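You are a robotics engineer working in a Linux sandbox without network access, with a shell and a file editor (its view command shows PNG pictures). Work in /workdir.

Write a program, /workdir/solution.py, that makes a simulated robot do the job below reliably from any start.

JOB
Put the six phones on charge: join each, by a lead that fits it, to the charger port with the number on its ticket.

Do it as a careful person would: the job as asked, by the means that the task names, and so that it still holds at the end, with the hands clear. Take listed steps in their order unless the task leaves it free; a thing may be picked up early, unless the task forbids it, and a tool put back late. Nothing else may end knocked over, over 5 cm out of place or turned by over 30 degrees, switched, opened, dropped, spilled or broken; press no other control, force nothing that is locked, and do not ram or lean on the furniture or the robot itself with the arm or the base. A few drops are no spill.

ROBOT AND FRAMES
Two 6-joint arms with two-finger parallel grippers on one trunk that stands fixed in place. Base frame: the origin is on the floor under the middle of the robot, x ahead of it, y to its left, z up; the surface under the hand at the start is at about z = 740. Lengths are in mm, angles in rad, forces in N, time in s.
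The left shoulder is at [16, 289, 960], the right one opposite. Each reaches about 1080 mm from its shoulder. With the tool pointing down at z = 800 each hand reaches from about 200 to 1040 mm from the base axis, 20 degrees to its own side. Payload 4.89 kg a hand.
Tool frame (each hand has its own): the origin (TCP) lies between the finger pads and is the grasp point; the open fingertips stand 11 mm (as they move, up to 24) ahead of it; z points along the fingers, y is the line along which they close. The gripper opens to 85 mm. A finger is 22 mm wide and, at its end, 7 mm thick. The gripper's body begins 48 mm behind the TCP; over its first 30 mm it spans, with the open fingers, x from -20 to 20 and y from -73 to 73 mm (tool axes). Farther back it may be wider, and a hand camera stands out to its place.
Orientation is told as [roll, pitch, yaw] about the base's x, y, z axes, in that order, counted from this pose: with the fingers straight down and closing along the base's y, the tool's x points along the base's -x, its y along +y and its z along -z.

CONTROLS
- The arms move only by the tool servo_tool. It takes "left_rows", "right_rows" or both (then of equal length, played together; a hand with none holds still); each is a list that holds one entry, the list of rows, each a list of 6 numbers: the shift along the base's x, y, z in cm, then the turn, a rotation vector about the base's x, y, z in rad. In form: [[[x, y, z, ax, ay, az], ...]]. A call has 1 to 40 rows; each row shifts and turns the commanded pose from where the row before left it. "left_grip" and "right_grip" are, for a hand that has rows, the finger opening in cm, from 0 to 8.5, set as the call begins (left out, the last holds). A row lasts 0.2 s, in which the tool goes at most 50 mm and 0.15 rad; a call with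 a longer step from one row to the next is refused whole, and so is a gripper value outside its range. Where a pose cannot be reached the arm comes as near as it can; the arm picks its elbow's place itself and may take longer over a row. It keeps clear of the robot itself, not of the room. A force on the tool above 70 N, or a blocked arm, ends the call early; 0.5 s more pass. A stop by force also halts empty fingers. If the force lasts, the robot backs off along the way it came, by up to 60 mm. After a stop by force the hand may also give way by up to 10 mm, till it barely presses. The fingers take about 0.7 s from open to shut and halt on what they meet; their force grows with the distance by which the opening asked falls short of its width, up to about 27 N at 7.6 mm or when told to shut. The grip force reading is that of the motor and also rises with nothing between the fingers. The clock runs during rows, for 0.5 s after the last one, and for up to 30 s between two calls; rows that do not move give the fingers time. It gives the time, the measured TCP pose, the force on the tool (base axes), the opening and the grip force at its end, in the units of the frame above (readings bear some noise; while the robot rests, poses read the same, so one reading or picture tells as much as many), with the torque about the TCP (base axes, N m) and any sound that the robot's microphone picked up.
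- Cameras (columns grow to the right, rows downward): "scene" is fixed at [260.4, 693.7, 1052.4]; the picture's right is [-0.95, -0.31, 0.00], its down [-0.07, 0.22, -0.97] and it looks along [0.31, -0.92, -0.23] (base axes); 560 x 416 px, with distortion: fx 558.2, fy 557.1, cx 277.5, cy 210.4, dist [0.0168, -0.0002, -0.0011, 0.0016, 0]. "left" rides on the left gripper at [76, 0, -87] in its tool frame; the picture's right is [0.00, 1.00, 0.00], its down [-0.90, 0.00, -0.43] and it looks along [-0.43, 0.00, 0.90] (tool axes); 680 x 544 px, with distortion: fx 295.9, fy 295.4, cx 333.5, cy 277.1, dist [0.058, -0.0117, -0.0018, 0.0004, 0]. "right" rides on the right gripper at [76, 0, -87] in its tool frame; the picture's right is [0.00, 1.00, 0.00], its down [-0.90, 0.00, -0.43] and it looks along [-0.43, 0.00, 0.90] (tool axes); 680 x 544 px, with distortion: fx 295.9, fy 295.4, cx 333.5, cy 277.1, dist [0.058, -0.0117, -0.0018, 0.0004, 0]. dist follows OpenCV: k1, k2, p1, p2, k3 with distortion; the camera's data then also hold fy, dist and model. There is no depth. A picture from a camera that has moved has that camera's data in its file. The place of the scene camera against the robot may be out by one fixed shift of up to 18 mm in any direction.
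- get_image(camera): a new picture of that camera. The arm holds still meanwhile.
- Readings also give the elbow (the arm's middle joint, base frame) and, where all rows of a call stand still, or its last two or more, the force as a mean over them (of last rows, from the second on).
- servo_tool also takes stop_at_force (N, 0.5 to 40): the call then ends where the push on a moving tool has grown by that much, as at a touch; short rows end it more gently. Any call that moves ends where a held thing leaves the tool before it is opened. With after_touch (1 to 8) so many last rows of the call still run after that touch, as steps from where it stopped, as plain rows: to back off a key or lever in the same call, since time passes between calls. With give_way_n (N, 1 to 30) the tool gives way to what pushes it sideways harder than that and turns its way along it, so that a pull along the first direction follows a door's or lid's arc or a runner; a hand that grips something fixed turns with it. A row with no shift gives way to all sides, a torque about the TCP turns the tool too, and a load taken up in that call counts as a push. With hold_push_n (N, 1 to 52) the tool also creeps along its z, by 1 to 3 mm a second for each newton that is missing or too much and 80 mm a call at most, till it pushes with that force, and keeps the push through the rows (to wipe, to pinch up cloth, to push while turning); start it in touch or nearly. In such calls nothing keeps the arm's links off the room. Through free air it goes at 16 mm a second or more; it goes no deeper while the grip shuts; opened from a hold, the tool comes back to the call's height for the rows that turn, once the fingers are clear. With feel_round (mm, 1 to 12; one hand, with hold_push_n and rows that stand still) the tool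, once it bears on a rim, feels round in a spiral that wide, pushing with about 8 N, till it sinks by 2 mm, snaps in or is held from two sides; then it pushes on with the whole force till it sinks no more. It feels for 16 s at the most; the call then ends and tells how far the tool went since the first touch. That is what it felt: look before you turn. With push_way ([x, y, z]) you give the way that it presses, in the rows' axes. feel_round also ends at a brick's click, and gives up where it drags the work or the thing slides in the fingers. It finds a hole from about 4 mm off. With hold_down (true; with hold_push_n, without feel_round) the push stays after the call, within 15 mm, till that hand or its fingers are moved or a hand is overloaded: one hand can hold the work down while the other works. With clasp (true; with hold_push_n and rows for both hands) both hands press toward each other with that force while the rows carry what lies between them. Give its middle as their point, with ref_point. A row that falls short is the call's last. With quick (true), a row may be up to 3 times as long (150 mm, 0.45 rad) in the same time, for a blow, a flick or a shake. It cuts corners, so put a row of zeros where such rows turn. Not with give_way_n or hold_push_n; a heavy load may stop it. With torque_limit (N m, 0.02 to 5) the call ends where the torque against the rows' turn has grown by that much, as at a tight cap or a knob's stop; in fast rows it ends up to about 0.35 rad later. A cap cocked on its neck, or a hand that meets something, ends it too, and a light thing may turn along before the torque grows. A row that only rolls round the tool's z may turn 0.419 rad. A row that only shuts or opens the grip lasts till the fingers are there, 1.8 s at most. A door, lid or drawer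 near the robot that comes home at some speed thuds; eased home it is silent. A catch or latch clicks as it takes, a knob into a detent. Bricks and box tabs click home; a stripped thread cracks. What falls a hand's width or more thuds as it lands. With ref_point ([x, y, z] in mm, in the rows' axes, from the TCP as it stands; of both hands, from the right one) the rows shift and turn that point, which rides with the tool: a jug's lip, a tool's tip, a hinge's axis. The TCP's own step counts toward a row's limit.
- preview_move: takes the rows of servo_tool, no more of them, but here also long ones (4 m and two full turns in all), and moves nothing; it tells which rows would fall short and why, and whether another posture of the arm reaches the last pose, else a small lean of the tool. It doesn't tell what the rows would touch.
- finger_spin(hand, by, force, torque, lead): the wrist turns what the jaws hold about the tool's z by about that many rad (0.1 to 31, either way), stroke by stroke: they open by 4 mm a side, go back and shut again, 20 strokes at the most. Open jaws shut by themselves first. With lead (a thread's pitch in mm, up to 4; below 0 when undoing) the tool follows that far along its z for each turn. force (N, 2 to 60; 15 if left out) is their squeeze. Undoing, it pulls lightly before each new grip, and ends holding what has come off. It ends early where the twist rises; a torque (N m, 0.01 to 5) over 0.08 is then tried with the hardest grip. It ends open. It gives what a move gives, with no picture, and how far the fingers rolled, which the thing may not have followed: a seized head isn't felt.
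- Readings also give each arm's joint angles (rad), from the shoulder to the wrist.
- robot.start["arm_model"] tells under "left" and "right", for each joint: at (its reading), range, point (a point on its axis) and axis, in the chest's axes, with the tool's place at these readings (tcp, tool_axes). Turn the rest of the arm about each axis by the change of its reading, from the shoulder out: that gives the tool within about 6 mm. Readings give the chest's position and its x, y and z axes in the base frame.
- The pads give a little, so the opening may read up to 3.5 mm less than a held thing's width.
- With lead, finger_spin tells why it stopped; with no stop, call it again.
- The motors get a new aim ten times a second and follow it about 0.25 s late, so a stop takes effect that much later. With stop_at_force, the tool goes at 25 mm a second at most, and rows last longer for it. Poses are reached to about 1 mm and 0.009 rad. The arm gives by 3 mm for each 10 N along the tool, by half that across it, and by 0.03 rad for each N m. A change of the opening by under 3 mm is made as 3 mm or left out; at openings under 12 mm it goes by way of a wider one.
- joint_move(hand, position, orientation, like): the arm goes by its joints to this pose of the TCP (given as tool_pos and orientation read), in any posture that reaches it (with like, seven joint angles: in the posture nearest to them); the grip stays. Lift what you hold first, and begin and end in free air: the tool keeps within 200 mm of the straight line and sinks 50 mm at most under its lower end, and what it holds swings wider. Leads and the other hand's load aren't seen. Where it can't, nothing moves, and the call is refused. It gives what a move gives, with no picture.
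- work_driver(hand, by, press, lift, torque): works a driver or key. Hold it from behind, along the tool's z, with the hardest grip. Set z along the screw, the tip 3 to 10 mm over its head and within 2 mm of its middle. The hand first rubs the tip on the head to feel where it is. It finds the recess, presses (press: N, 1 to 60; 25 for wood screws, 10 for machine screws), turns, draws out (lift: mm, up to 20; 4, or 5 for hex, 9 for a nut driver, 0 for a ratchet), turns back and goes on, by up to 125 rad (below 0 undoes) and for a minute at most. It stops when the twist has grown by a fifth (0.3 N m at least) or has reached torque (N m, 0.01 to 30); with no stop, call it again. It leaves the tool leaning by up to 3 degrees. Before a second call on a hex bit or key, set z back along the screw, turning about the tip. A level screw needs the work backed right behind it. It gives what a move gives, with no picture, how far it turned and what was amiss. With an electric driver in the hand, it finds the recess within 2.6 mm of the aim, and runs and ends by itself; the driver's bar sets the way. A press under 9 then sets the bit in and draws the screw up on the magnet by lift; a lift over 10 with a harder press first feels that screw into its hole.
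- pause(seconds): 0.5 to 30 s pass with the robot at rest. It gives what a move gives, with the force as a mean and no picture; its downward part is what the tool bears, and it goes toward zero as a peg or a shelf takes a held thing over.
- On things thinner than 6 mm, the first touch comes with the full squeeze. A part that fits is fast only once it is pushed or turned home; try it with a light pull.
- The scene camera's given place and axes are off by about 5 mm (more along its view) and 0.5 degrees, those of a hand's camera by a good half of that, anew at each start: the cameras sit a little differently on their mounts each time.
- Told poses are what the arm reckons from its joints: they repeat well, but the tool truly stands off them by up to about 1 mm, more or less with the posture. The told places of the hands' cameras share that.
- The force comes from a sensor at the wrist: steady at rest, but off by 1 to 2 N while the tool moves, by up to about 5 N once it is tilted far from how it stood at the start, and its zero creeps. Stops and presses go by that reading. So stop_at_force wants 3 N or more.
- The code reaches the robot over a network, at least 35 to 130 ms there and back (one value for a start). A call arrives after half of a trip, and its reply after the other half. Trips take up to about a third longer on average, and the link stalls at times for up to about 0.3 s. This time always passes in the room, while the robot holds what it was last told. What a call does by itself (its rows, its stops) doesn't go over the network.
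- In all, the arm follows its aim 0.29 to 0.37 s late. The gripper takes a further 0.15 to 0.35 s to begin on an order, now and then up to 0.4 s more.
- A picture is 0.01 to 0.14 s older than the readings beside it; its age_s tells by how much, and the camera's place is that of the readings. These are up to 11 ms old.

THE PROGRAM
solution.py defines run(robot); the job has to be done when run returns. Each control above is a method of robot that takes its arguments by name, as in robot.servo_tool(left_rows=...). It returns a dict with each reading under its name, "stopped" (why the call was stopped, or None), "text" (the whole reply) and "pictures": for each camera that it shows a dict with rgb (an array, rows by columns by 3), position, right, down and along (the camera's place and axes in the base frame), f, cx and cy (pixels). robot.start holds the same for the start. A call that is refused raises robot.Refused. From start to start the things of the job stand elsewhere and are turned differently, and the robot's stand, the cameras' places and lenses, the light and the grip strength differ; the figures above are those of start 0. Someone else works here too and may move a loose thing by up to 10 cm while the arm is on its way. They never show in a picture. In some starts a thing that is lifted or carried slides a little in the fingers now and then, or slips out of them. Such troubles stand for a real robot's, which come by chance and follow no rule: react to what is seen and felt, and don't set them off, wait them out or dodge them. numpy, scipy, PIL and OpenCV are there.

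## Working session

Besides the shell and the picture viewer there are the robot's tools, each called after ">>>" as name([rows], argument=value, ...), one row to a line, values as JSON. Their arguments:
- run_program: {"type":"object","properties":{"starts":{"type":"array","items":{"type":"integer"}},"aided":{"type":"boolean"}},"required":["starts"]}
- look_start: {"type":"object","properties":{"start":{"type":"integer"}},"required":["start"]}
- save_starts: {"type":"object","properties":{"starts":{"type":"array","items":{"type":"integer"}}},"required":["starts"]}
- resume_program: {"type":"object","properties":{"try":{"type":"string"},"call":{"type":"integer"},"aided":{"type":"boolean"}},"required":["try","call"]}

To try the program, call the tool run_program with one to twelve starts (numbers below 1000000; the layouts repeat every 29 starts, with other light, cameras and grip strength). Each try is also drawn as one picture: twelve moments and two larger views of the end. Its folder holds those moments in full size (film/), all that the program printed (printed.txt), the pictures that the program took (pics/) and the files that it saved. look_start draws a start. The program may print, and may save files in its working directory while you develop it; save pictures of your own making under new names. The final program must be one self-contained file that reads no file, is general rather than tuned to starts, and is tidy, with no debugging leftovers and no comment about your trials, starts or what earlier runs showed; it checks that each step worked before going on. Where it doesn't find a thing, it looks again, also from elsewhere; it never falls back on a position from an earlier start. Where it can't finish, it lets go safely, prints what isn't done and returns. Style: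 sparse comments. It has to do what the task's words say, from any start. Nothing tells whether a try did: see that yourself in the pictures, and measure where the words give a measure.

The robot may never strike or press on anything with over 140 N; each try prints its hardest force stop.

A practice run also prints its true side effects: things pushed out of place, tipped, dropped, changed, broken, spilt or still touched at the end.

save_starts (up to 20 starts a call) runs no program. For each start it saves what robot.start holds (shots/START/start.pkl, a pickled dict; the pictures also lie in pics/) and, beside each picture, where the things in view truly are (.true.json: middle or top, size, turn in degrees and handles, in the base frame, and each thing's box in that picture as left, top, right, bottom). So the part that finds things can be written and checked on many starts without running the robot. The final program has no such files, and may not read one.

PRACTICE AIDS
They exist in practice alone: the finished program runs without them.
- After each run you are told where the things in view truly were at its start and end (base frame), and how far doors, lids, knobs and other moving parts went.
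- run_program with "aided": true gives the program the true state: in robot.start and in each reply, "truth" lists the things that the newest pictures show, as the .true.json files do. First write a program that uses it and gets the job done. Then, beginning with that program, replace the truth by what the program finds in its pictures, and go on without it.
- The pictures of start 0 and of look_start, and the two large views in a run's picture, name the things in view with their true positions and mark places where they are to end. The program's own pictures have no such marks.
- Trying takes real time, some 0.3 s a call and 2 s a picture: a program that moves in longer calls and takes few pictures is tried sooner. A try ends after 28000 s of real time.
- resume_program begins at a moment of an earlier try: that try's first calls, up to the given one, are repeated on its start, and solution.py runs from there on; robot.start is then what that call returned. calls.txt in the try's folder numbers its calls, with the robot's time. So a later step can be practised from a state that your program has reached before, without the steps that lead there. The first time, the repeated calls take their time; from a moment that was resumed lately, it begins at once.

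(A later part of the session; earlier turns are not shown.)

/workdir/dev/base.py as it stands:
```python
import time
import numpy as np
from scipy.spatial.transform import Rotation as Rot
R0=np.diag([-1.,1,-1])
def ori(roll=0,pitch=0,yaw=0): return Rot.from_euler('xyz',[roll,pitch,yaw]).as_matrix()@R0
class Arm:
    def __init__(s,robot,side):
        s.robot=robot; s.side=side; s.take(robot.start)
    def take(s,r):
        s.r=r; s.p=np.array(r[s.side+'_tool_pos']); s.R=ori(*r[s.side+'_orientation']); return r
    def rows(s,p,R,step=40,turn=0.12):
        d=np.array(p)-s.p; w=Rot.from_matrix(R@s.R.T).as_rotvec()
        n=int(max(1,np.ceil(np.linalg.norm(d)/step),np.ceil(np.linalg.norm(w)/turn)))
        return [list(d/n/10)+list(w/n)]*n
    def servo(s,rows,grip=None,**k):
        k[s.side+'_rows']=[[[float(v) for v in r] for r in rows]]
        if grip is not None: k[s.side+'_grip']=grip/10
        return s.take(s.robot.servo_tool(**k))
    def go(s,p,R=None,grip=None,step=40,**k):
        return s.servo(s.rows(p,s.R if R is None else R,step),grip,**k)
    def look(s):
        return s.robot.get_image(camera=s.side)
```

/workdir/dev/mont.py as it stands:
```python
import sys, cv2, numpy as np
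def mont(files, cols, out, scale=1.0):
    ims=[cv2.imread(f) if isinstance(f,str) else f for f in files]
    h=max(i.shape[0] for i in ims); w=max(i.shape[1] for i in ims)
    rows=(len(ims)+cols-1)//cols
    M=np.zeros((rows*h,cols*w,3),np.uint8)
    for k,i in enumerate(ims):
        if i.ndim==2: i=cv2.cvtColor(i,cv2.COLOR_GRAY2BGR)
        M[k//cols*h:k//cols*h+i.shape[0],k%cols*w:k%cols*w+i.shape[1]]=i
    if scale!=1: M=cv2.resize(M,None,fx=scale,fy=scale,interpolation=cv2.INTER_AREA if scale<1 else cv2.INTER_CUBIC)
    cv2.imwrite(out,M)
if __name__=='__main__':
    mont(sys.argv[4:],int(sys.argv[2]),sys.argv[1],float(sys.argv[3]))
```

View /workdir/out/m1.png

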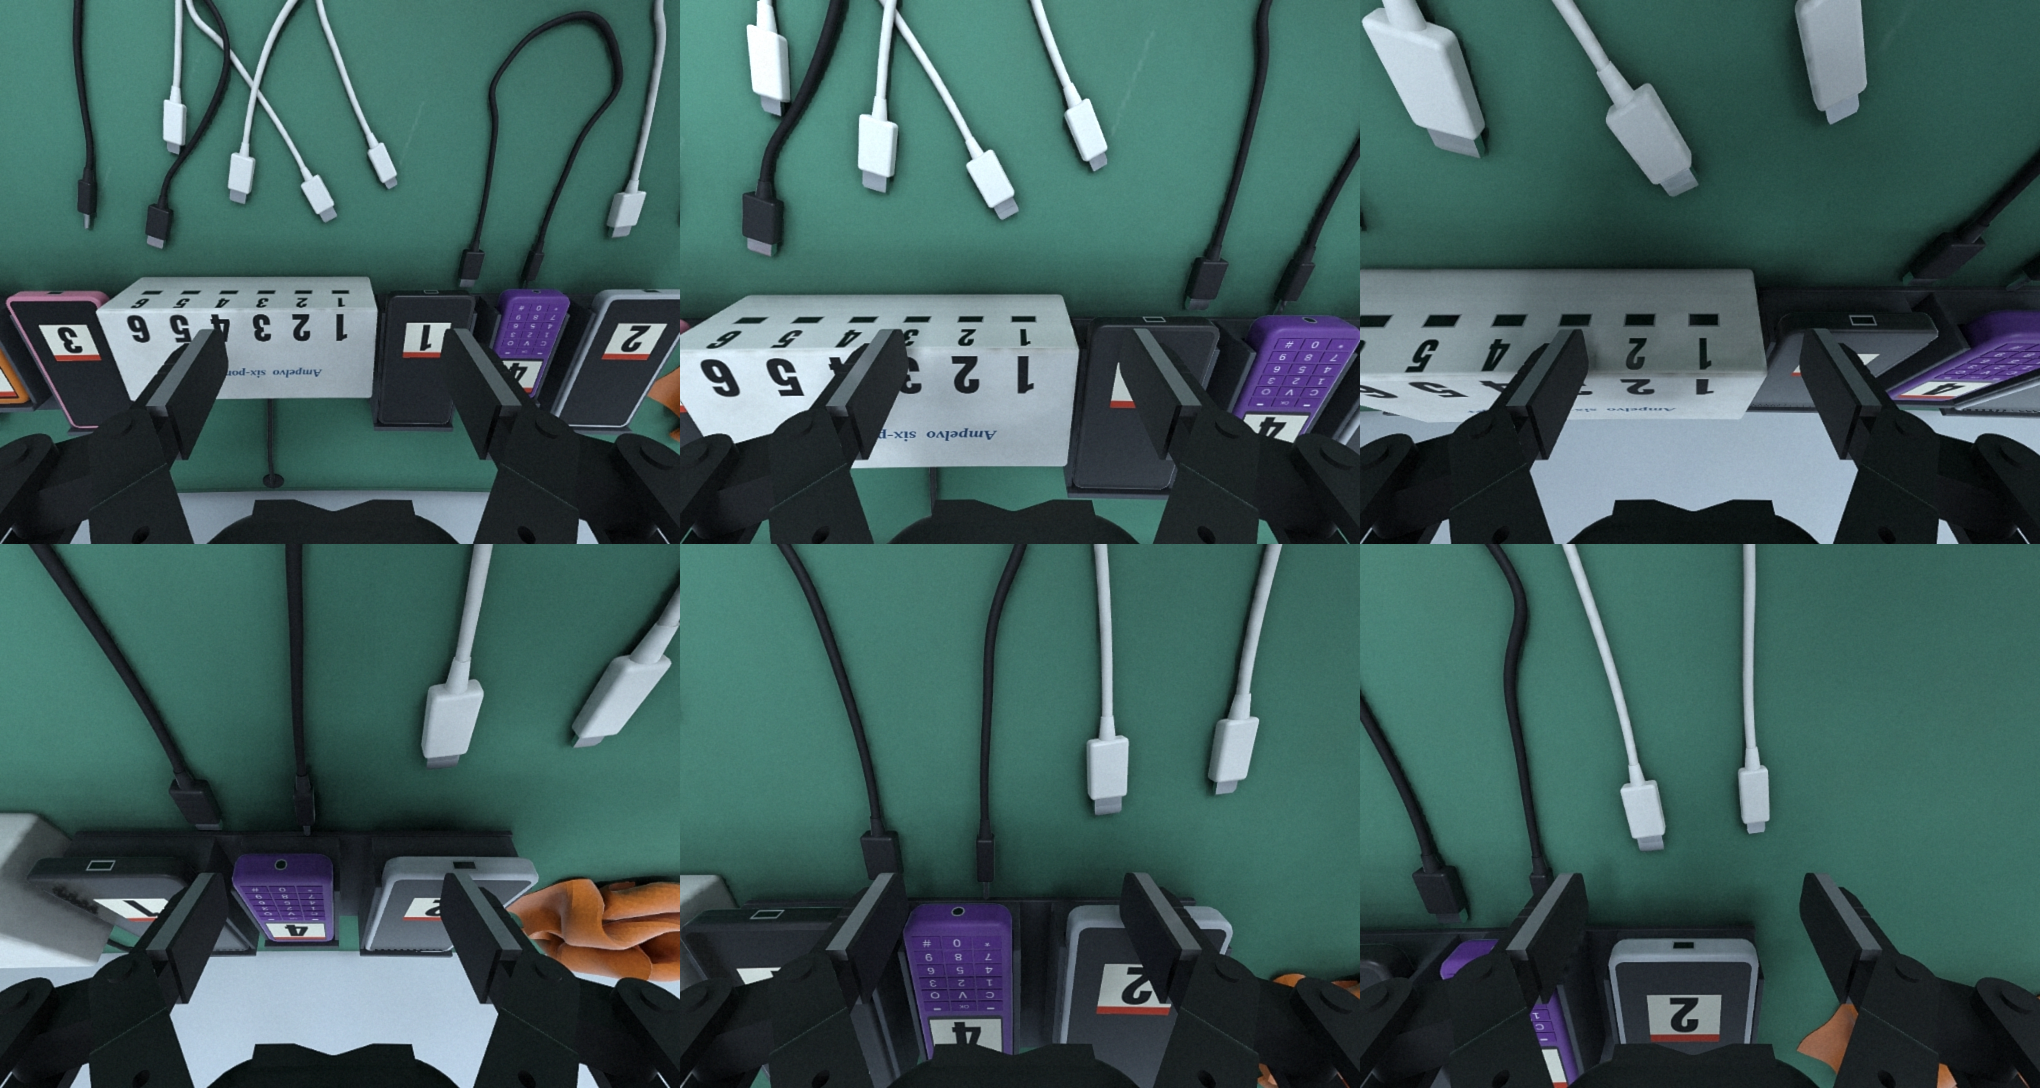

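View /workdir/out/m2.png

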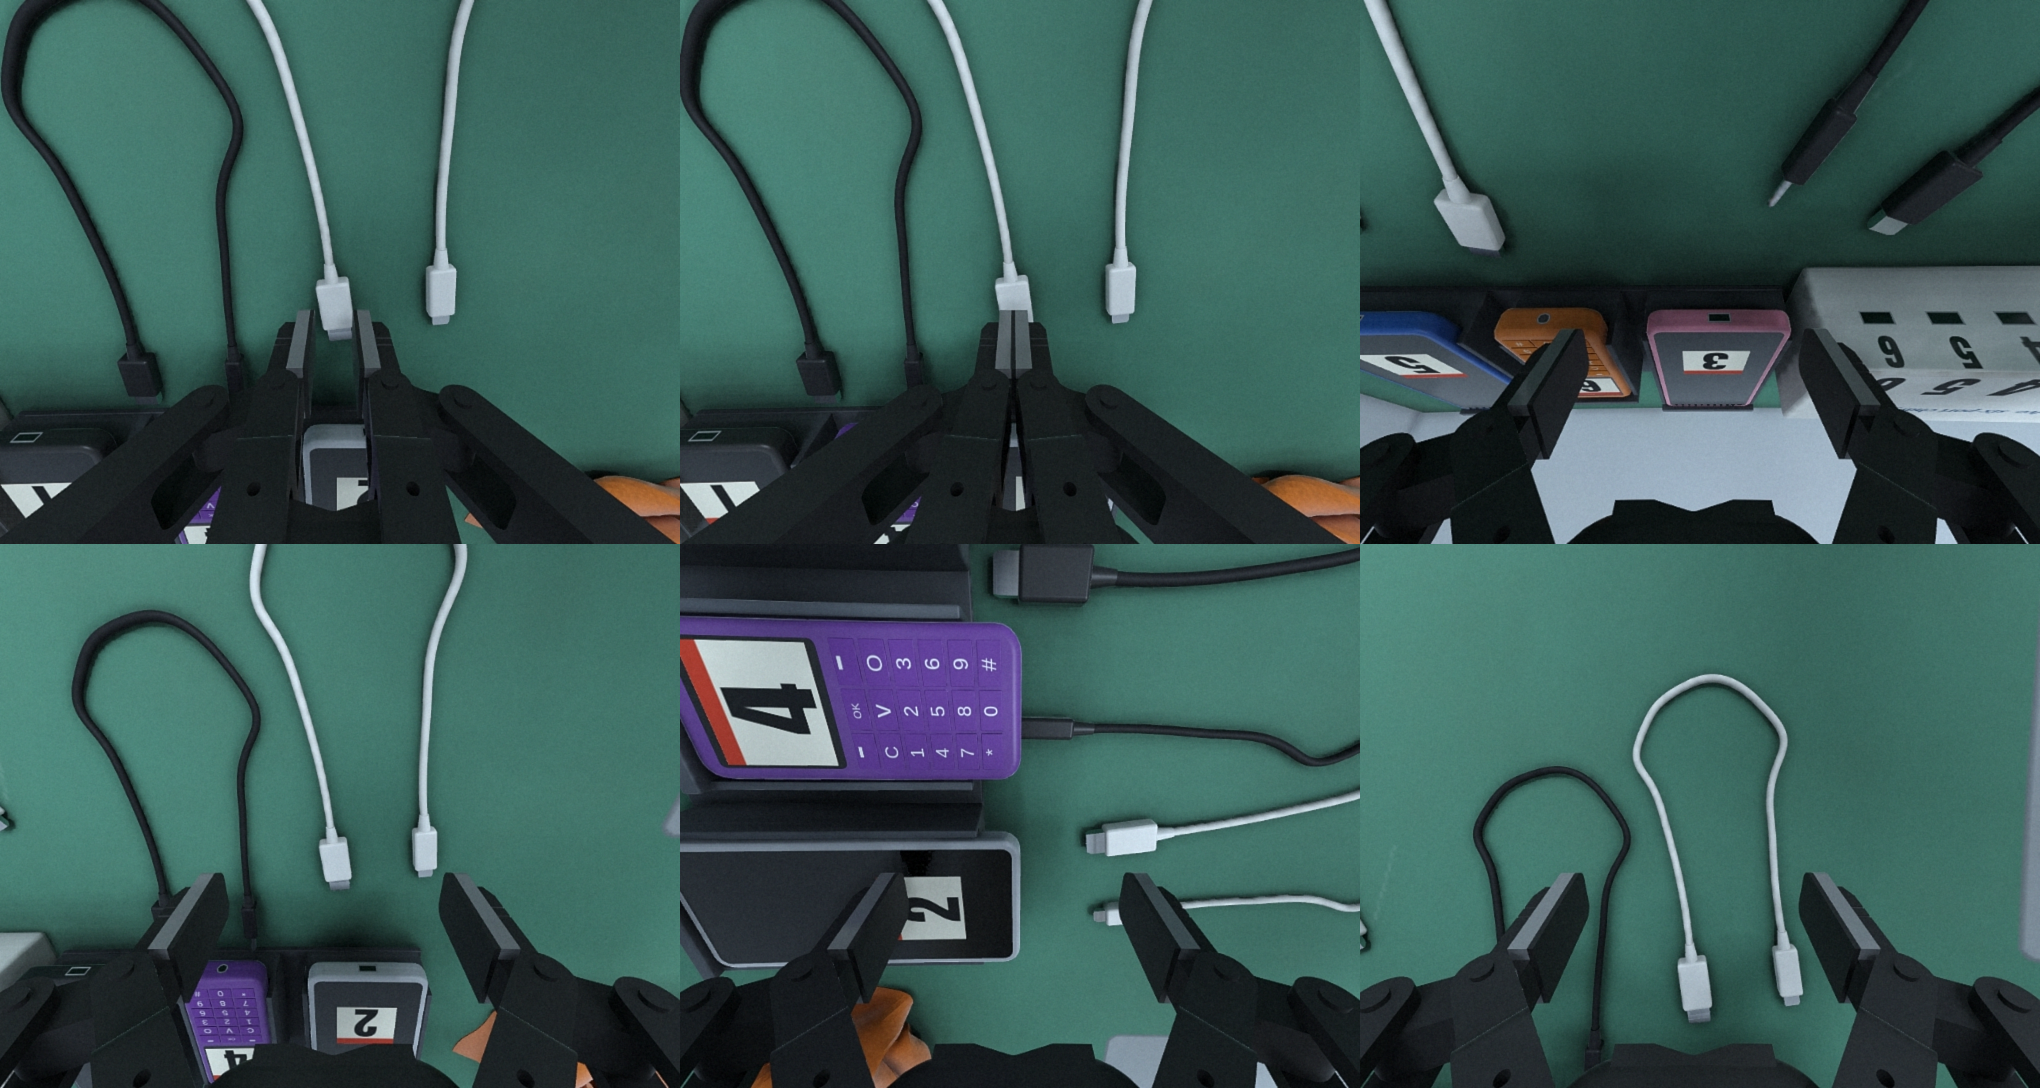

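View /workdir/runs/004_start0/film.png

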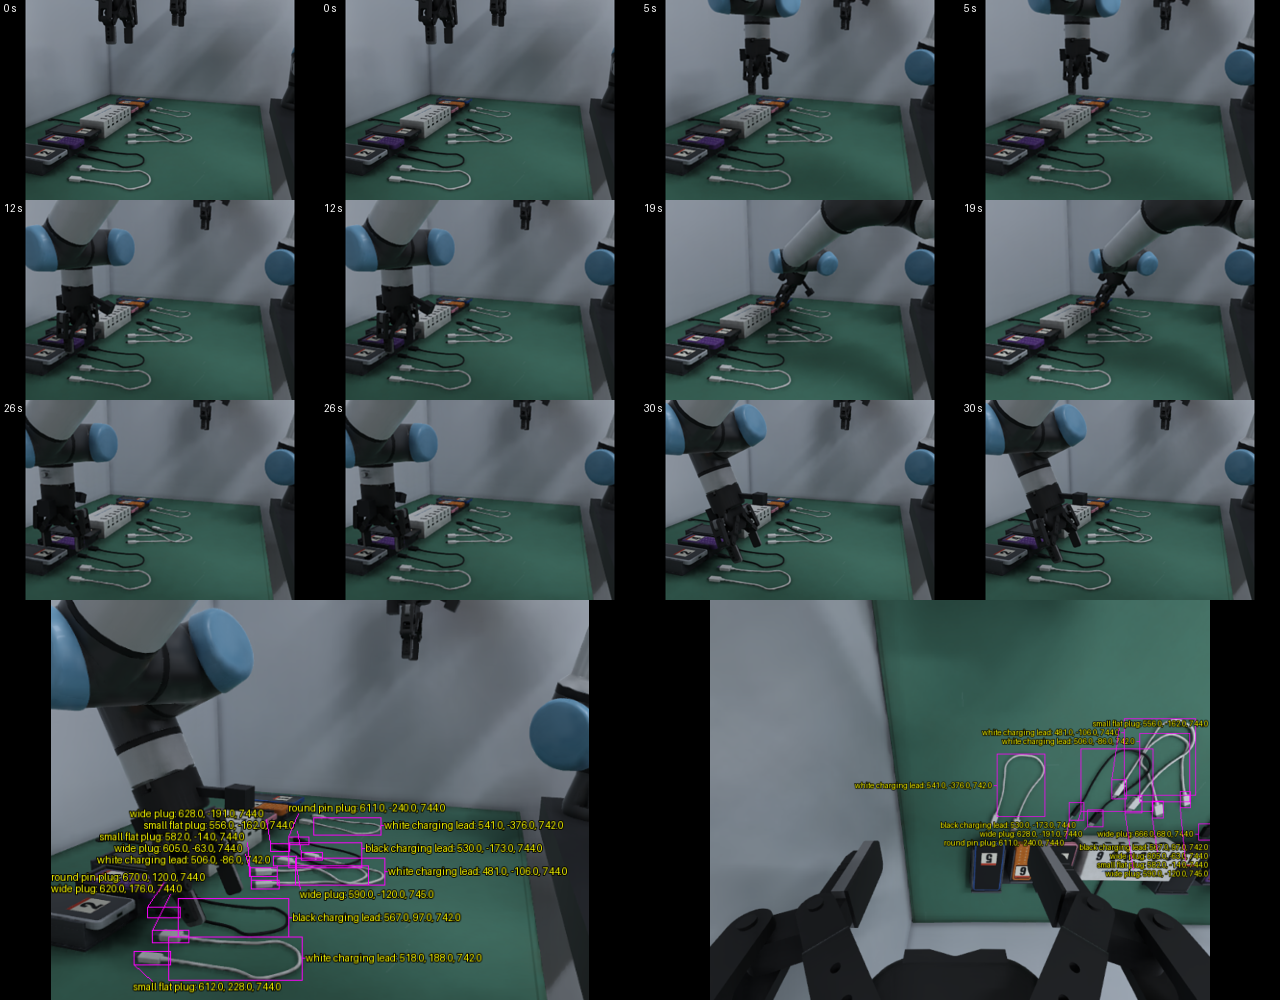

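```bash
cd /workdir; cat > dev/cam.py <<'E'
import json, cv2, numpy as np
class View:
    def __init__(s,p):
        s.rgb=p['rgb']; s.C=np.array(p['position'],float)
        R=np.array([p['right'],p['down'],p['along']],float); u,_,v=np.linalg.svd(R); s.R=u@v
        s.K=np.array([[p['f'],0,p['cx']],[0,p.get('fy',p['f']),p['cy']],[0,0,1]]); s.D=np.array(p['dist'],float)
    def proj(s,P):
        Q=(np.asarray(P,float)-s.C)@s.R.T
        z=np.maximum(Q[...,2],1e-3); x=Q[...,0]/z; y=Q[...,1]/z; r=np.minimum(x*x+y*y,3.0)
        k1,k2,p1,p2,k3=s.D; g=1+r*(k1+r*(k2+r*k3))
        return np.stack([s.K[0,0]*(x*g+2*p1*x*y+p2*(r+2*x*x))+s.K[0,2], s.K[1,1]*(y*g+p1*(r+2*y*y)+2*p2*x*y)+s.K[1,2]],-1)
    def ray(s,uv):
        n=cv2.undistortPointsIter(np.asarray(uv,float).reshape(-1,1,2),s.K,s.D,None,None,(3,30,1e-9)).reshape(-1,2)
        d=np.c_[n,np.ones(len(n))]@s.R
        return d/np.linalg.norm(d,axis=1)[:,None]
    def hit(s,uv,axis,val):
        d=s.ray(uv); return s.C+d*((val-s.C[axis])/d[:,axis])[:,None]
    def plane(s,o,a,b,na,nb):
        P=np.array(o,float)+np.arange(nb)[:,None,None]*np.array(b,float)+np.arange(na)[None,:,None]*np.array(a,float)
        m=s.proj(P).astype(np.float32)
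        return cv2.remap(s.rgb,m[...,0],m[...,1],cv2.INTER_CUBIC)
def load(f):
    f=f.replace('.png','')
    p=json.load(open(f+'.json')); p['rgb']=cv2.imread(f+'.png')[...,::-1].copy(); return View(p)
def tri(obs):
    A=np.zeros((3,3));b=np.zeros(3)
    for v,uv in obs:
        d=v.ray(uv)[0]; M=np.eye(3)-np.outer(d,d); A+=M; b+=M@v.C
    P=np.linalg.solve(A,b); return P.round(1),[np.round(v.proj(P)-uv,1).tolist() for v,uv in obs]
E
python3 - <<'E'
import sys; sys.path.insert(0,'dev')
from cam import *
V={k:load(f'runs/004_start0/pics/{k:03d}_left') for k in [4,6,8,10,13,15,17,22,24,27]}
print('port1',tri([(V[4],(341,292.5)),(V[6],(1023-680,319)),(V[8],(1704-1360,320))]))
print('port5',tri([(V[4],(190,292.5)),(V[6],(810-680,320)),(V[8],(1442-1360,320)),(V[22],(1944-1360,317))]))
print('port6',tri([(V[4],(152,292.5)),(V[6],(755-680,320)),(V[22],(1876-1360,317))]))
print('ph1',tri([(V[6],(1155-680,320)),(V[8],(1862-1360,320.5)),(V[10],(101,865-544)),(V[13],(768-680,914-544))]))
print('ph4',tri([(V[6],(1309-680,320)),(V[10],(281,864.5-544)),(V[13],(958-680,912-544)),(V[24],(222,968-544))]))
print('ph2',tri([(V[10],(464,865-544)),(V[15],(1684-1360,945-544)),(V[24],(367,968-544))]))
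print('ph3',V[22].hit([(1719-1360,317),(1543-1360,318),(1361-1360,318)],0,697))
print('charger top front',tri([(V[4],(377,313)),(V[6],(1078-680,349)),(V[8],(1766-1360,373))]))
print('charger bot front',tri([(V[4],(370,277)),(V[6],(1063-680,295)),(V[8],(1752-1360,270))]))
print('charger top back',tri([(V[4],(373,398)),(V[6],(1068-680,466)),(V[8],(1746-1360,417))]))
for s in [0,1,2,3]:
    r=load(f'shots/{s}/pics/000_right')
    print(s,r.hit({0:[(40,0),(160,370),(300,415)],1:[(85,0),(185,300),(300,412)],2:[(88,0),(175,300),(300,431)],3:[(160,0),(245,440),(400,443)]}[s],2,740).round())
l=load('shots/6/pics/000_left'); print(l.hit([(340,3),(536,50),(470,355)],2,740).round())
im=[V[8].plane([697,-200,800],[0,.2,0],[0,0,-.2],1500,350),V[10].plane([697,0,800],[0,.2,0],[0,0,-.2],1500,350),V[22].plane([697,-420,800],[0,.2,0],[0,0,-.2],1500,350)]
cv2.imwrite('out/a.png',np.vstack(im)[...,::-1])
E
```

```text
port1 (array([679.6, -45.6, 772.8]), [[-0.3, -0.3], [0.6, 0.6], [-0.2, -0.1]])
port5 (array([ 678. , -165.9,  773.9]), [[1.2, -1.2], [-1.7, -1.1], [1.8, 1.0], [-2.0, 1.9]])
port6 (array([ 678.6, -195.5,  773.6]), [[1.7, -0.7], [-1.6, -0.2], [-1.2, 1.5]])
ph1 (array([677.3,  27.4, 774.7]), [[-0.9, -1.4], [-0.1, 1.5], [1.9, 1.2], [-0.0, -1.3]])
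ph4 (array([677.8, 109.2, 774.6]), [[-0.6, 0.2], [0.4, 1.5], [0.1, -1.1], [-0.0, -0.5]])
ph2 (array([678.1, 194.7, 774.2]), [[-1.0, 1.5], [0.5, -0.9], [0.3, -0.7]])
ph3 [[ 697.         -266.90734013  763.01501121]
 [ 697.         -362.56416427  763.29115899]
 [ 697.         -455.08256776  762.60278729]]
charger top front (array([683. , -18.7, 796.7]), [[0.2, -1.7], [0.1, 2.9], [-0.4, -0.6]])
charger bot front (array([680.6, -18.3, 741.8]), [[-0.3, 0.0], [-0.2, 0.1], [0.9, -0.1]])
charger top back (array([770.3, -16.8, 798.1]), [[0.5, -0.0], [1.4, -0.1], [-2.0, -0.0]])
0 [[ 317. -637.  740.]
 [ 864. -646.  740.]
 [ 992. -379.  740.]]
1 [[ 436. -597.  740.]
 [ 820. -575.  740.]
 [1092. -391.  740.]]
2 [[ 499. -647.  740.]
 [ 821. -646.  740.]
 [1097. -481.  740.]]
3 [[ 460. -640.  740.]
 [1132. -642.  740.]
 [1141. -331.  740.]]
[[338. 216. 740.]
 [374. 403. 740.]
 [746. 418. 740.]]
```

View /workdir/out/a.png

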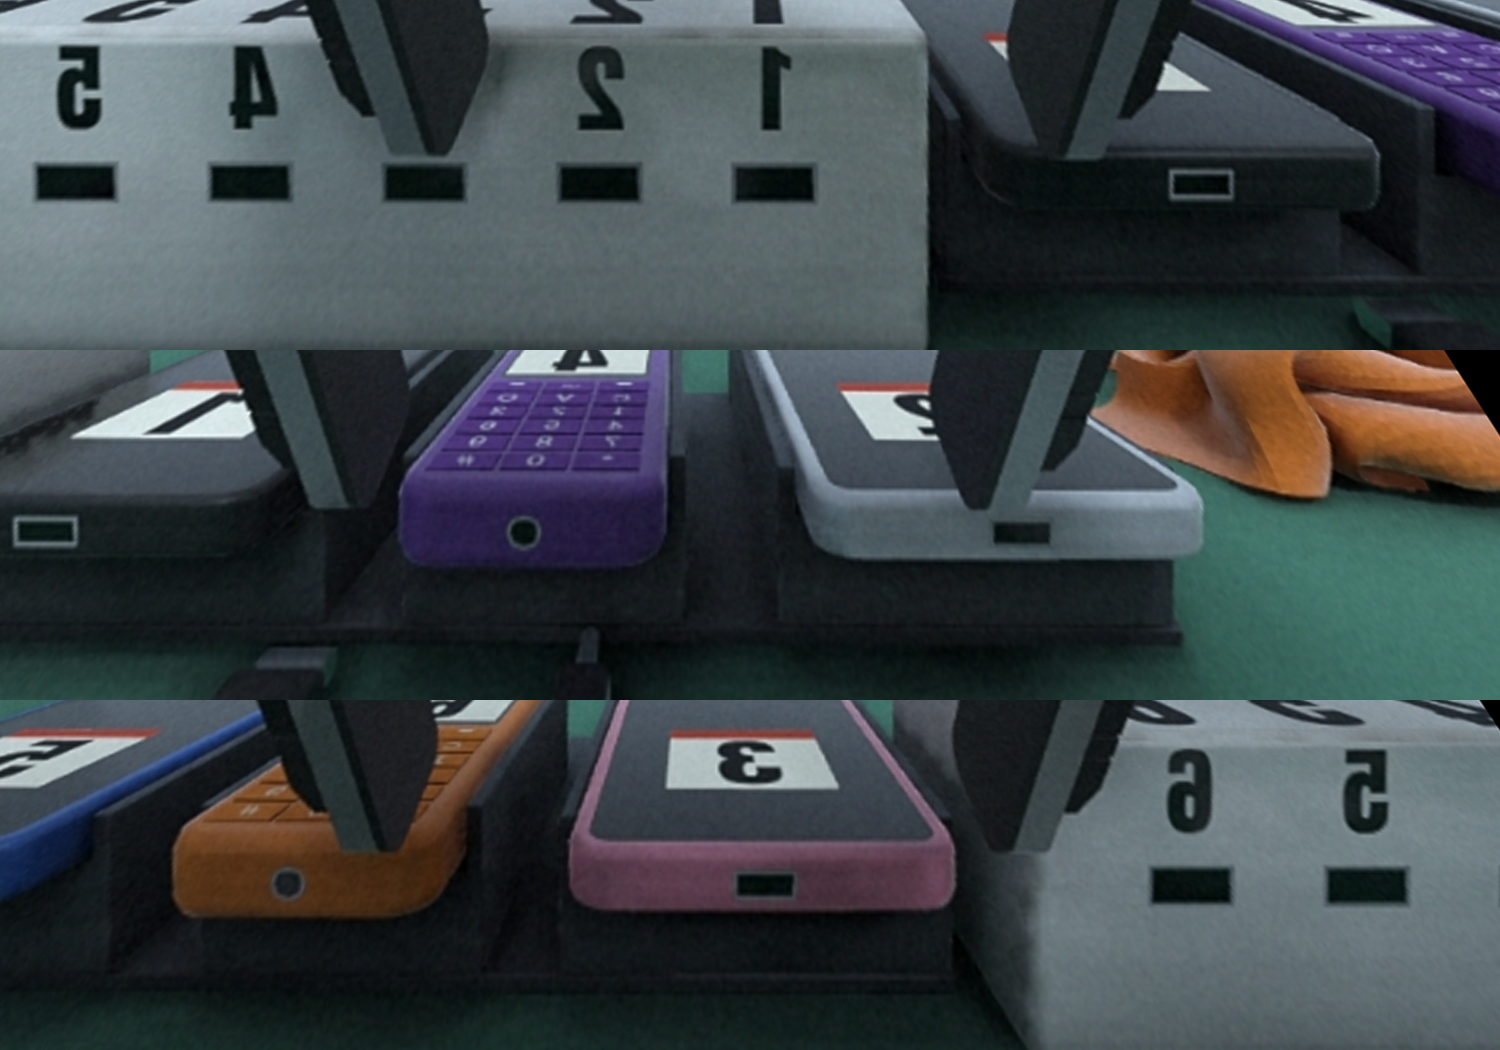

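```bash
cd /workdir; cat >> dev/base.py <<'E'
def show(a,tag=''):
    r=a.r; s=a.side
    extra=[l for l in r['text'].split('\n') if not any(l.startswith(k) for k in ('time','left_','right_','chest','left joints','right joints','stops so far'))]
    print(f"{tag:14s} t={r['time']} p={r[s+'_tool_pos']} o={r[s+'_orientation']} F={r[s+'_force']} T={r[s+'_wrist_torque']} w={r[s+'_gripper_width']} g={r[s+'_grasp_force']} stop={r['stopped']} {extra}")
def plugs(r,n=10):
    print('   ',[(t['name'][:5],t['centre'],t.get('yaw'),t.get('tilt')) for t in r['truth'] if 'plug' in t['name']][:n])
Z=[0]*6
E
cat > solution.py <<'E'
import sys,os,time
sys.path.insert(0,'/workdir/dev')
from base import *
def run(robot):
    L=Arm(robot,'left')
    R=ori(0,0,np.radians(8.3))
    L.go([611,228,800],R,26); show(L,'above')
    for d in [0,0,0.2,0.2,0.2,0.2,-0.2,-0.2,-0.2,-0.2,-0.2,0.5,-0.5,1,-1]:
        L.servo([[0,d/10,d/10,0,0,0]]); show(L,f'step {d}')
    L.take(robot.pause(seconds=1)); show(L,'pause')
    L.go([609,227.7,775],R); show(L,'low'); L.look()
    L.servo([[0,0,-0.1,0,0,0]]*16,stop_at_force=4); show(L,'touch')
    L.servo([[0,0,0.15,0,0,0]]); show(L,'up'); L.look()
    L.servo([Z],0); show(L,'grip'); plugs(L.look(),2)
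    L.go(L.p+[0,0,30],R); show(L,'lift'); plugs(L.look(),2)
    L.go([645,194.7,792],ori()); show(L,'front'); plugs(L.look(),2)
    robot.get_image(camera='scene')
E
```

```text
(no output)
```

>>> run_program(starts=[0], aided=true)

```text
start 0: the program ran to its end; ended at 27 s after 29 calls; force stops 0; side effects: charge0 lead b is still touched; picture: runs/005_start0/film.png
truly, at the start (base frame, mm): white charging lead middle [518.0, 188.0, 742.0]; wide plug middle [620.0, 176.0, 744.0], turned -82.0 degrees; small flat plug middle [612.0, 228.0, 744.0], turned -82.0 degrees; black charging lead middle [567.0, 97.0, 742.0]; wide plug middle [666.0, 68.0, 744.0], turned -92.0 degrees; round pin plug middle [670.0, 120.0, 744.0], turned -92.0 degrees; white charging lead middle [506.0, -86.0, 742.0]; wide plug middle [605.0, -63.0, 744.0], turned -62.0 degrees; small flat plug middle [582.0, -14.0, 744.0], turned -61.0 degrees; white charging lead middle [481.0, -106.0, 744.0]; wide plug middle [590.0, -120.0, 745.0], turned -107.0 degrees; small flat plug middle [556.0, -162.0, 744.0], turned -106.0 degrees; black charging lead middle [530.0, -173.0, 744.0]; wide plug middle [628.0, -191.0, 744.0], turned -112.0 degrees; round pin plug middle [611.0, -240.0, 744.0], turned -112.0 degrees; white charging lead middle [541.0, -376.0, 742.0]
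truly, at the end (base frame, mm): white charging lead middle [538.0, 181.0, 750.0]; wide plug middle [621.0, 176.0, 744.0], turned -77.0 degrees; small flat plug middle [648.0, 194.0, 771.0], turned -90.0 degrees; black charging lead middle [567.0, 97.0, 742.0]; wide plug middle [666.0, 68.0, 744.0], turned -92.0 degrees; round pin plug middle [670.0, 120.0, 744.0], turned -92.0 degrees; white charging lead middle [506.0, -86.0, 742.0]; wide plug middle [605.0, -63.0, 744.0], turned -62.0 degrees; small flat plug middle [582.0, -14.0, 744.0], turned -61.0 degrees; white charging lead middle [481.0, -106.0, 744.0]; wide plug middle [590.0, -120.0, 745.0], turned -107.0 degrees; small flat plug middle [556.0, -162.0, 744.0], turned -106.0 degrees; black charging lead middle [530.0, -173.0, 744.0]; wide plug middle [628.0, -191.0, 744.0], turned -112.0 degrees; round pin plug middle [611.0, -240.0, 744.0], turned -112.0 degrees; white charging lead middle [541.0, -376.0, 742.0]
] o=[0.003, -0.002, 0.145] F=[-0.5, -0.4, 0.9] T=[0.05, -0.08, 0.01] w=26.0 g=0.0 stop=None []
step -0.2      t=11.6 p=[610.8, 228.1, 799.9] o=[0.003, -0.002, 0.145] F=[-0.5, -0.3, 0.8] T=[0.05, -0.08, 0.0] w=26.0 g=0.1 stop=None []
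step -0.2      t=12.6 p=[610.8, 228.1, 799.9] o=[0.003, -0.002, 0.145] F=[-0.4, -0.4, 0.9] T=[0.07, -0.06, 0.0] w=26.0 g=0.1 stop=None []
step 0.5       t=13.5 p=[610.8, 228.1, 799.9] o=[0.003, -0.002, 0.145] F=[-0.4, -0.4, 0.7] T=[0.07, -0.08, 0.0] w=26.0 g=0.2 stop=None []
step -0.5      t=14.4 p=[610.8, 228.1, 799.9] o=[0.003, -0.002, 0.145] F=[-0.4, -0.3, 0.8] T=[0.05, -0.07, 0.0] w=26.0 g=0.1 stop=None []
step 1         t=15.3 p=[610.8, 228.1, 799.9] o=[0.003, -0.002, 0.145] F=[-0.5, -0.4, 0.8] T=[0.05, -0.08, 0.0] w=26.0 g=0.0 stop=None []
step -1        t=16.3 p=[610.8, 228.1, 799.9] o=[0.003, -0.002, 0.145] F=[-0.4, -0.4, 0.9] T=[0.07, -0.06, 0.0] w=26.0 g=0.1 stop=None []
pause          t=17.8 p=[610.8, 228.1, 799.9] o=[0.003, -0.002, 0.145] F=[-0.4, -0.5, 0.8] T=[0.07, -0.07, 0.0] w=26.0 g=0.0 stop=None []
low            t=18.8 p=[609.1, 227.5, 775.3] o=[-0.005, -0.002, 0.145] F=[-0.3, 0.1, 0.4] T=[-0.02, -0.05, 0.02] w=26.0 g=0.0 stop=None []
touch          t=22.0 p=[609.1, 227.4, 763.8] o=[-0.005, -0.002, 0.145] F=[0.4, -0.2, 1.0] T=[0.05, 0.04, 0.01] w=26.0 g=0.0 stop=stopped in row 13 (left hand): the force on the tool changed by as much as was asked; the commanded pose now lies on the row's line, as far along as the tool got ["stopped in row 13 (left hand): the force on the tool changed by as much as was asked; the commanded pose now lies on the row's line, as far along as the tool got"]
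up             t=22.9 p=[609.1, 227.4, 765.3] o=[-0.005, -0.002, 0.145] F=[0.4, -0.1, 0.6] T=[0.02, 0.03, -0.01] w=26.0 g=0.1 stop=None []
grip           t=24.3 p=[609.1, 227.4, 765.4] o=[-0.005, -0.002, 0.145] F=[0.2, -0.3, 1.0] T=[0.03, 0.04, 0.0] w=12.4 g=26.8 stop=None []
    [('wide ', [620.0, 176.0, 744.0], -82.0, 90), ('small', [612.0, 227.0, 744.0], -82.0, 90)]
lift           t=25.3 p=[608.6, 227.2, 795.1] o=[0.002, 0.005, 0.145] F=[-0.3, -0.2, -0.8] T=[0.03, -0.04, -0.02] w=12.4 g=26.5 stop=None []
    [('wide ', [620.0, 176.0, 744.0], -82.0, 90), ('small', [611.0, 227.0, 774.0], -82.0, 90)]
front          t=26.6 p=[645.2, 194.1, 792.3] o=[-0.002, -0.003, 0.0] F=[-0.8, 0.0, 0.2] T=[-0.01, -0.1, 0.01] w=12.4 g=27.0 stop=None []
    [('wide ', [621.0, 176.0, 744.0], -77.0, 90), ('small', [648.0, 194.0, 771.0], -90.0, 90)]
```

```bash
cd /workdir; head -12 runs/005_start0/printed.txt | cut -c1-100; ls runs/005_start0/pics/*.png; f=(runs/005_start0/pics/0[1-9]*.png); python3 dev/mont.py out/m1.png 3 1 ${f[@]}
```

```text
above          t=2.4 p=[610.4, 228.0, 799.6] o=[0.001, 0.0, 0.145] F=[-0.1, -0.1, 0.2] T=[0.02, -0.0
step 0         t=3.3 p=[610.4, 228.0, 799.9] o=[0.003, -0.002, 0.145] F=[-0.4, -0.2, 0.6] T=[0.02, -
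step 0         t=4.2 p=[610.4, 228.0, 799.9] o=[0.003, -0.002, 0.145] F=[-0.2, 0.0, 0.5] T=[0.0, -0.
step 0.2       t=5.2 p=[610.4, 228.0, 799.9] o=[0.003, -0.002, 0.145] F=[-0.2, -0.1, 0.7] T=[0.01, -
step 0.2       t=6.1 p=[610.8, 228.2, 799.8] o=[0.003, -0.002, 0.145] F=[-0.4, -0.4, 0.7] T=[0.06, -
step 0.2       t=7.0 p=[610.8, 228.1, 799.9] o=[0.003, -0.002, 0.145] F=[-0.4, -0.3, 0.8] T=[0.04, -
step 0.2       t=7.9 p=[610.8, 228.1, 799.9] o=[0.003, -0.002, 0.145] F=[-0.5, -0.5, 0.8] T=[0.07, -
step -0.2      t=8.8 p=[610.8, 228.1, 799.9] o=[0.003, -0.002, 0.145] F=[-0.3, -0.4, 0.6] T=[0.06, -
step -0.2      t=9.8 p=[610.8, 228.1, 799.9] o=[0.003, -0.002, 0.145] F=[-0.3, -0.3, 0.8] T=[0.05, -
step -0.2      t=10.7 p=[610.8, 228.1, 799.9] o=[0.003, -0.002, 0.145] F=[-0.5, -0.4, 0.9] T=[0.05, 
step -0.2      t=11.6 p=[610.8, 228.1, 799.9] o=[0.003, -0.002, 0.145] F=[-0.5, -0.3, 0.8] T=[0.05, 
step -0.2      t=12.6 p=[610.8, 228.1, 799.9] o=[0.003, -0.002, 0.145] F=[-0.4, -0.4, 0.9] T=[0.07, 
runs/005_start0/pics/000_left.png
runs/005_start0/pics/000_right.png
runs/005_start0/pics/000_scene.png
runs/005_start0/pics/022_left.png
runs/005_start0/pics/026_left.png
runs/005_start0/pics/028_left.png
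runs/005_start0/pics/030_left.png
runs/005_start0/pics/032_left.png
runs/005_start0/pics/033_scene.png
```

View /workdir/out/m1.png

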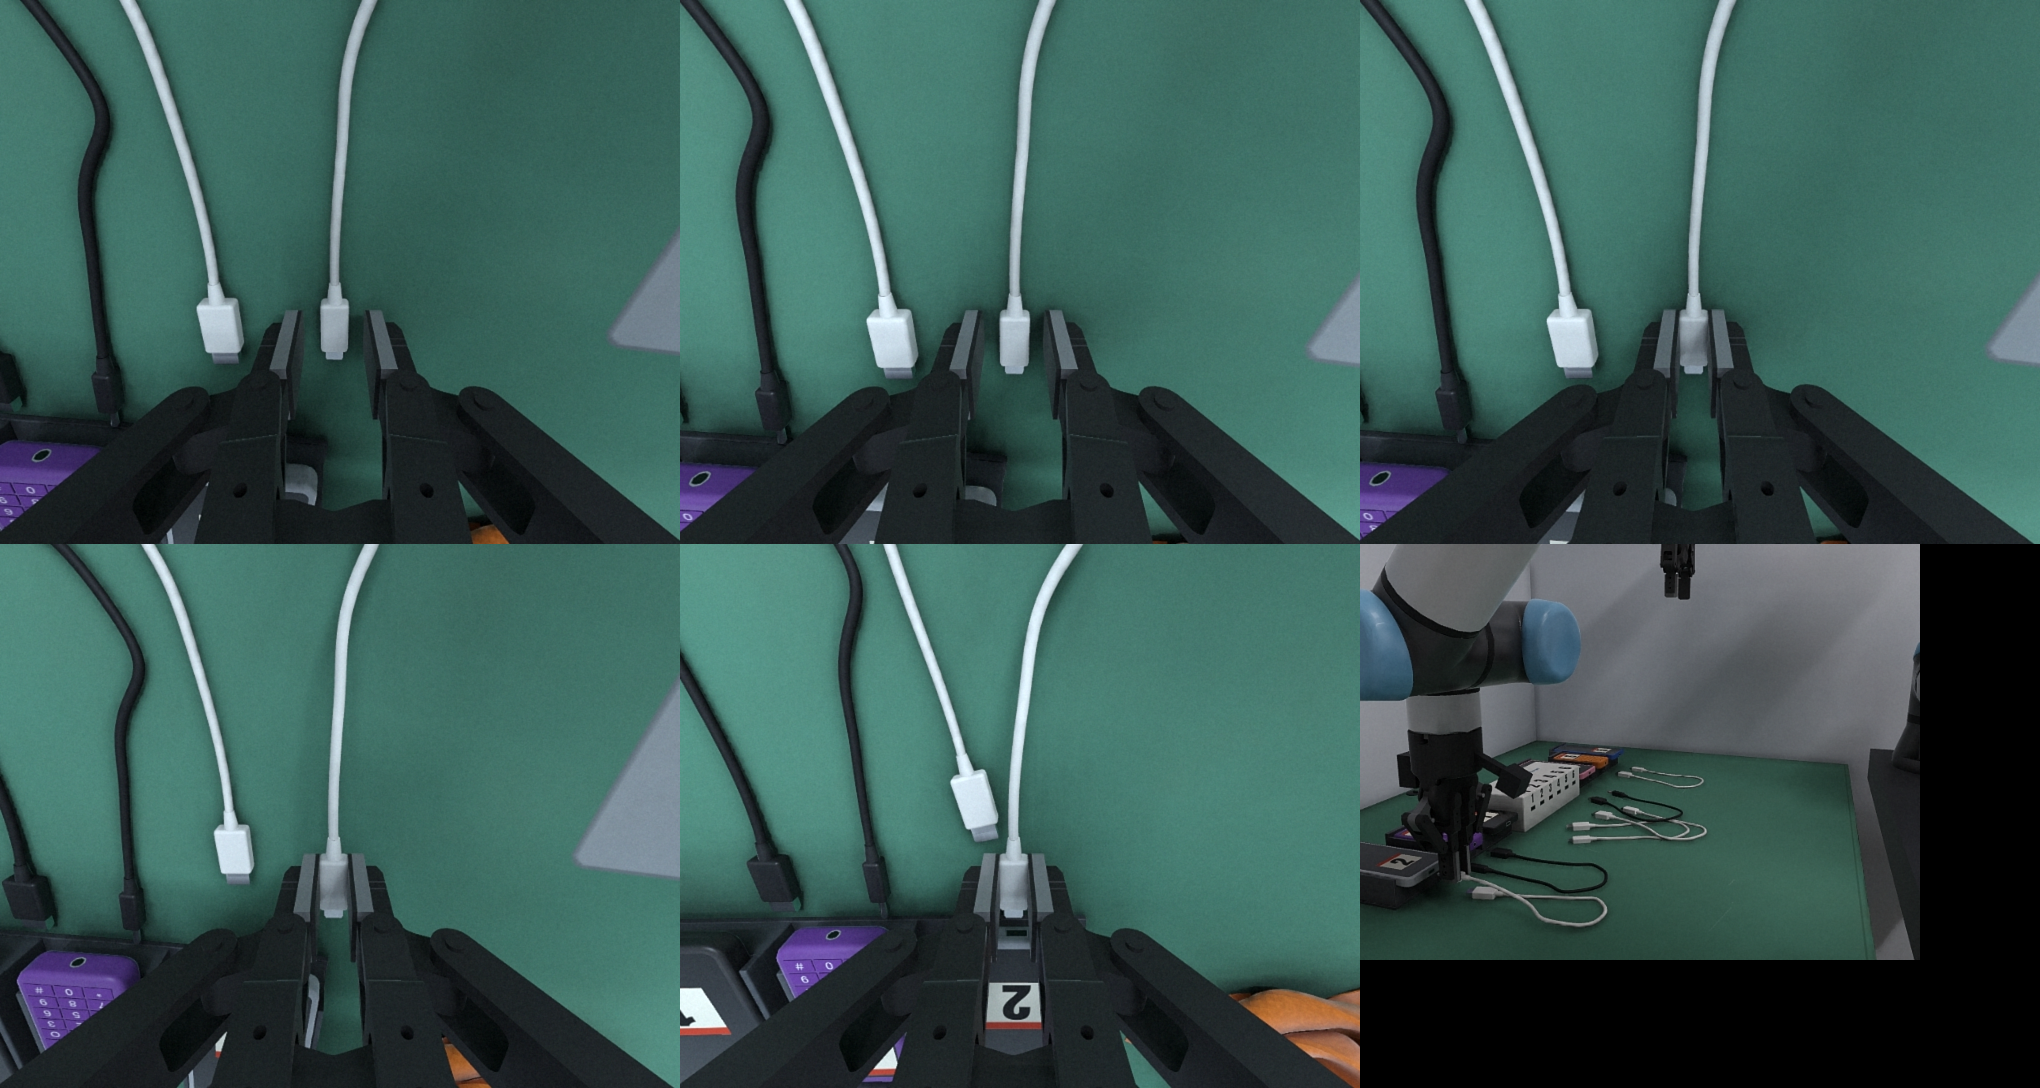

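```bash
cd /workdir; cat > solution.py <<'E'
import sys,os,time
sys.path.insert(0,'/workdir/dev')
from base import *
def run(robot):
    L=Arm(robot,'left')
    cmd=np.zeros(3); p0=L.p.copy()
    def step(d,extra=0,**k):
        nonlocal cmd
        cmd=cmd+d
        L.servo([list(np.array(d)/10)+[0,0,0]]+[Z]*extra,**k)
        print(np.round(d,2),'err',np.round(L.p-p0-cmd,1),L.r['left_orientation'],L.r['stopped'])
    for d in [(-10,0,0),(0,0,5),(0,0,-5),(0,0,5),(0,0,-5),(0,5,0),(0,-5,0),(0,5,0),(0,-5,0),(5,0,0),(-5,0,0),(5,0,0),(-5,0,0),(5,0,0),(0,0,1),(0,0,1),(0,0,1),(0,0,-1),(0,0,-1),(0,0,-1),(0,1,0),(0,1,0),(0,1,0),(0,-1,0),(0,-1,0),(0,-1,0),(0,0,.5),(0,0,.5),(0,0,.5),(0,0,.5),(0,0,-2),(0,0,2),(0,0,-2),(0,2,0),(0,-2,0)]:
        step(d)
    print('extra')
    for d in [(0,0,5),(0,0,-5),(0,5,0),(0,-5,0),(-5,0,0),(5,0,0),(0,1,0),(0,-1,0),(0,0,1),(0,0,-1)]:
        step(d,5)
    print('force mode')
    for d in [(0,0,5),(0,0,-5),(0,5,0),(0,-5,0),(-5,0,0),(5,0,0),(0,1,0),(0,-1,0),(0,0,1),(0,0,-1),(0,.5,0),(0,.5,0),(0,0,.5),(0,0,.5)]:
        step(d,0,stop_at_force=5)
E
```

```text
(no output)
```

>>> resume_program(try="005_start0", call=27)

```text
start 0: the program ran to its end; ended at 91 s after 59 calls; force stops 0; side effects: charge0 lead b is still touched; picture: runs/006_start0/film.png
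truly, at the start (base frame, mm): white charging lead middle [518.0, 188.0, 742.0]; wide plug middle [620.0, 176.0, 744.0], turned -82.0 degrees; small flat plug middle [612.0, 228.0, 744.0], turned -82.0 degrees; black charging lead middle [567.0, 97.0, 742.0]; wide plug middle [666.0, 68.0, 744.0], turned -92.0 degrees; round pin plug middle [670.0, 120.0, 744.0], turned -92.0 degrees; white charging lead middle [506.0, -86.0, 742.0]; wide plug middle [605.0, -63.0, 744.0], turned -62.0 degrees; small flat plug middle [582.0, -14.0, 744.0], turned -61.0 degrees; white charging lead middle [481.0, -106.0, 744.0]; wide plug middle [590.0, -120.0, 745.0], turned -107.0 degrees; small flat plug middle [556.0, -162.0, 744.0], turned -106.0 degrees; black charging lead middle [530.0, -173.0, 744.0]; wide plug middle [628.0, -191.0, 744.0], turned -112.0 degrees; round pin plug middle [611.0, -240.0, 744.0], turned -112.0 degrees; white charging lead middle [541.0, -376.0, 742.0]
truly, at the end (base frame, mm): white charging lead middle [536.0, 183.0, 750.0]; wide plug middle [621.0, 175.0, 744.0], turned -76.0 degrees; small flat plug middle [643.0, 196.0, 771.0], turned -90.0 degrees; black charging lead middle [567.0, 97.0, 742.0]; wide plug middle [666.0, 68.0, 744.0], turned -92.0 degrees; round pin plug middle [670.0, 120.0, 744.0], turned -92.0 degrees; white charging lead middle [506.0, -86.0, 742.0]; wide plug middle [605.0, -63.0, 744.0], turned -62.0 degrees; small flat plug middle [582.0, -14.0, 744.0], turned -61.0 degrees; white charging lead middle [481.0, -106.0, 744.0]; wide plug middle [590.0, -120.0, 745.0], turned -107.0 degrees; small flat plug middle [556.0, -162.0, 744.0], turned -106.0 degrees; black charging lead middle [530.0, -173.0, 744.0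]; wide plug middle [628.0, -191.0, 744.0], turned -112.0 degrees; round pin plug middle [611.0, -240.0, 744.0], turned -112.0 degrees; white charging lead middle [541.0, -376.0, 742.0]
2 0.7 0. ] [-0.002, -0.004, 0.0] None
[ 0  0 -1] err [0.2 0.8 0. ] [-0.004, -0.004, 0.0] None
[ 0  0 -1] err [ 0.3  0.8 -0.1] [-0.004, -0.004, 0.0] None
[ 0  0 -1] err [ 0.3  0.8 -0.1] [-0.004, -0.004, 0.0] None
[0 1 0] err [-0.3  1.  -0.2] [-0.004, -0.004, 0.0] None
[0 1 0] err [-0.4  0.9 -0.2] [-0.004, -0.004, 0.0] None
[0 1 0] err [-0.2  0.8 -0.1] [-0.004, -0.004, 0.0] None
[ 0 -1  0] err [ 0.3  0.7 -0.2] [-0.002, -0.004, 0.0] None
[ 0 -1  0] err [-0.2  0.6 -0.2] [-0.002, -0.004, 0.0] None
[ 0 -1  0] err [-0.1  0.5 -0.1] [-0.002, -0.004, 0.0] None
[0.  0.  0.5] err [-0.1  0.5 -0.6] [-0.004, -0.004, 0.0] None
[0.  0.  0.5] err [ 0.   0.4 -0.3] [-0.004, -0.004, 0.0] None
[0.  0.  0.5] err [ 0.   0.4 -0.8] [-0.004, -0.004, 0.0] None
[0.  0.  0.5] err [ 0.   0.4 -0.4] [-0.004, -0.004, 0.0] None
[ 0  0 -2] err [0.1 0.6 0. ] [-0.004, -0.004, 0.0] None
[0 0 2] err [-0.1  0.5 -0.4] [-0.002, -0.004, 0.0] None
[ 0  0 -2] err [ 0.   0.4 -0.1] [-0.004, -0.004, 0.0] None
[0 2 0] err [ 0.6  0.8 -0.3] [-0.004, -0.004, 0.0] None
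[ 0 -2  0] err [-0.1  0.5 -0.4] [-0.002, -0.004, 0.0] None
extra
[0 0 5] err [ 0.   0.5 -0.3] [-0.004, -0.004, 0.0] None
[ 0  0 -5] err [ 0.1  0.5 -0.4] [-0.002, -0.004, 0.0] None
[0 5 0] err [-0.2  0.6 -0.3] [-0.004, -0.004, 0.0] None
[ 0 -5  0] err [-0.3  0.9 -0.6] [-0.004, -0.004, 0.0] None
[-5  0  0] err [ 0.1  0.3 -0.6] [-0.004, -0.004, 0.0] None
[5 0 0] err [-0.3  0.7 -0.4] [-0.004, -0.004, 0.0] None
[0 1 0] err [-0.2  0.7 -0.4] [-0.004, -0.004, 0.0] None
[ 0 -1  0] err [ 0.2  0.8 -0.5] [-0.004, -0.004, 0.0] None
[0 0 1] err [ 0.   1.  -0.5] [-0.004, -0.004, 0.0] None
[ 0  0 -1] err [-0.1  0.9 -0.5] [-0.004, -0.004, 0.0] None
force mode
[0 0 5] err [-0.3  0.9 -0.5] [-0.002, -0.004, 0.0] None
[ 0  0 -5] err [-0.1  0.7  0.2] [-0.004, -0.004, 0.0] None
[0 5 0] err [0.3 0.4 0. ] [-0.004, -0.004, 0.0] None
[ 0 -5  0] err [-0.2  0.8 -0.1] [-0.002, -0.004, 0.0] None
[-5  0  0] err [0.2 0.7 0. ] [-0.002, -0.004, 0.0] None
[5 0 0] err [-0.1  0.8 -0.1] [-0.004, -0.004, 0.0] None
[0 1 0] err [-0.1 -0.3 -0.1] [-0.004, -0.004, 0.0] None
[ 0 -1  0] err [-0.1  0.7 -0.1] [-0.004, -0.004, 0.0] None
[0 0 1] err [-0.3  0.8 -0.1] [-0.004, -0.004, 0.0] None
[ 0  0 -1] err [-0.3  0.8 -0.3] [-0.004, -0.004, 0.0] None
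[0.  0.5 0. ] err [-0.3  0.3 -0.3] [-0.004, -0.004, 0.0] None
[0.  0.5 0. ] err [-0.3 -0.2 -0.3] [-0.004, -0.004, 0.0] None
[0.  0.  0.5] err [-0.3 -0.2 -0.8] [-0.004, -0.004, 0.0] None
[0.  0.  0.5] err [-0.1  0.9 -0.4] [-0.002, -0.004, 0.0] None
```

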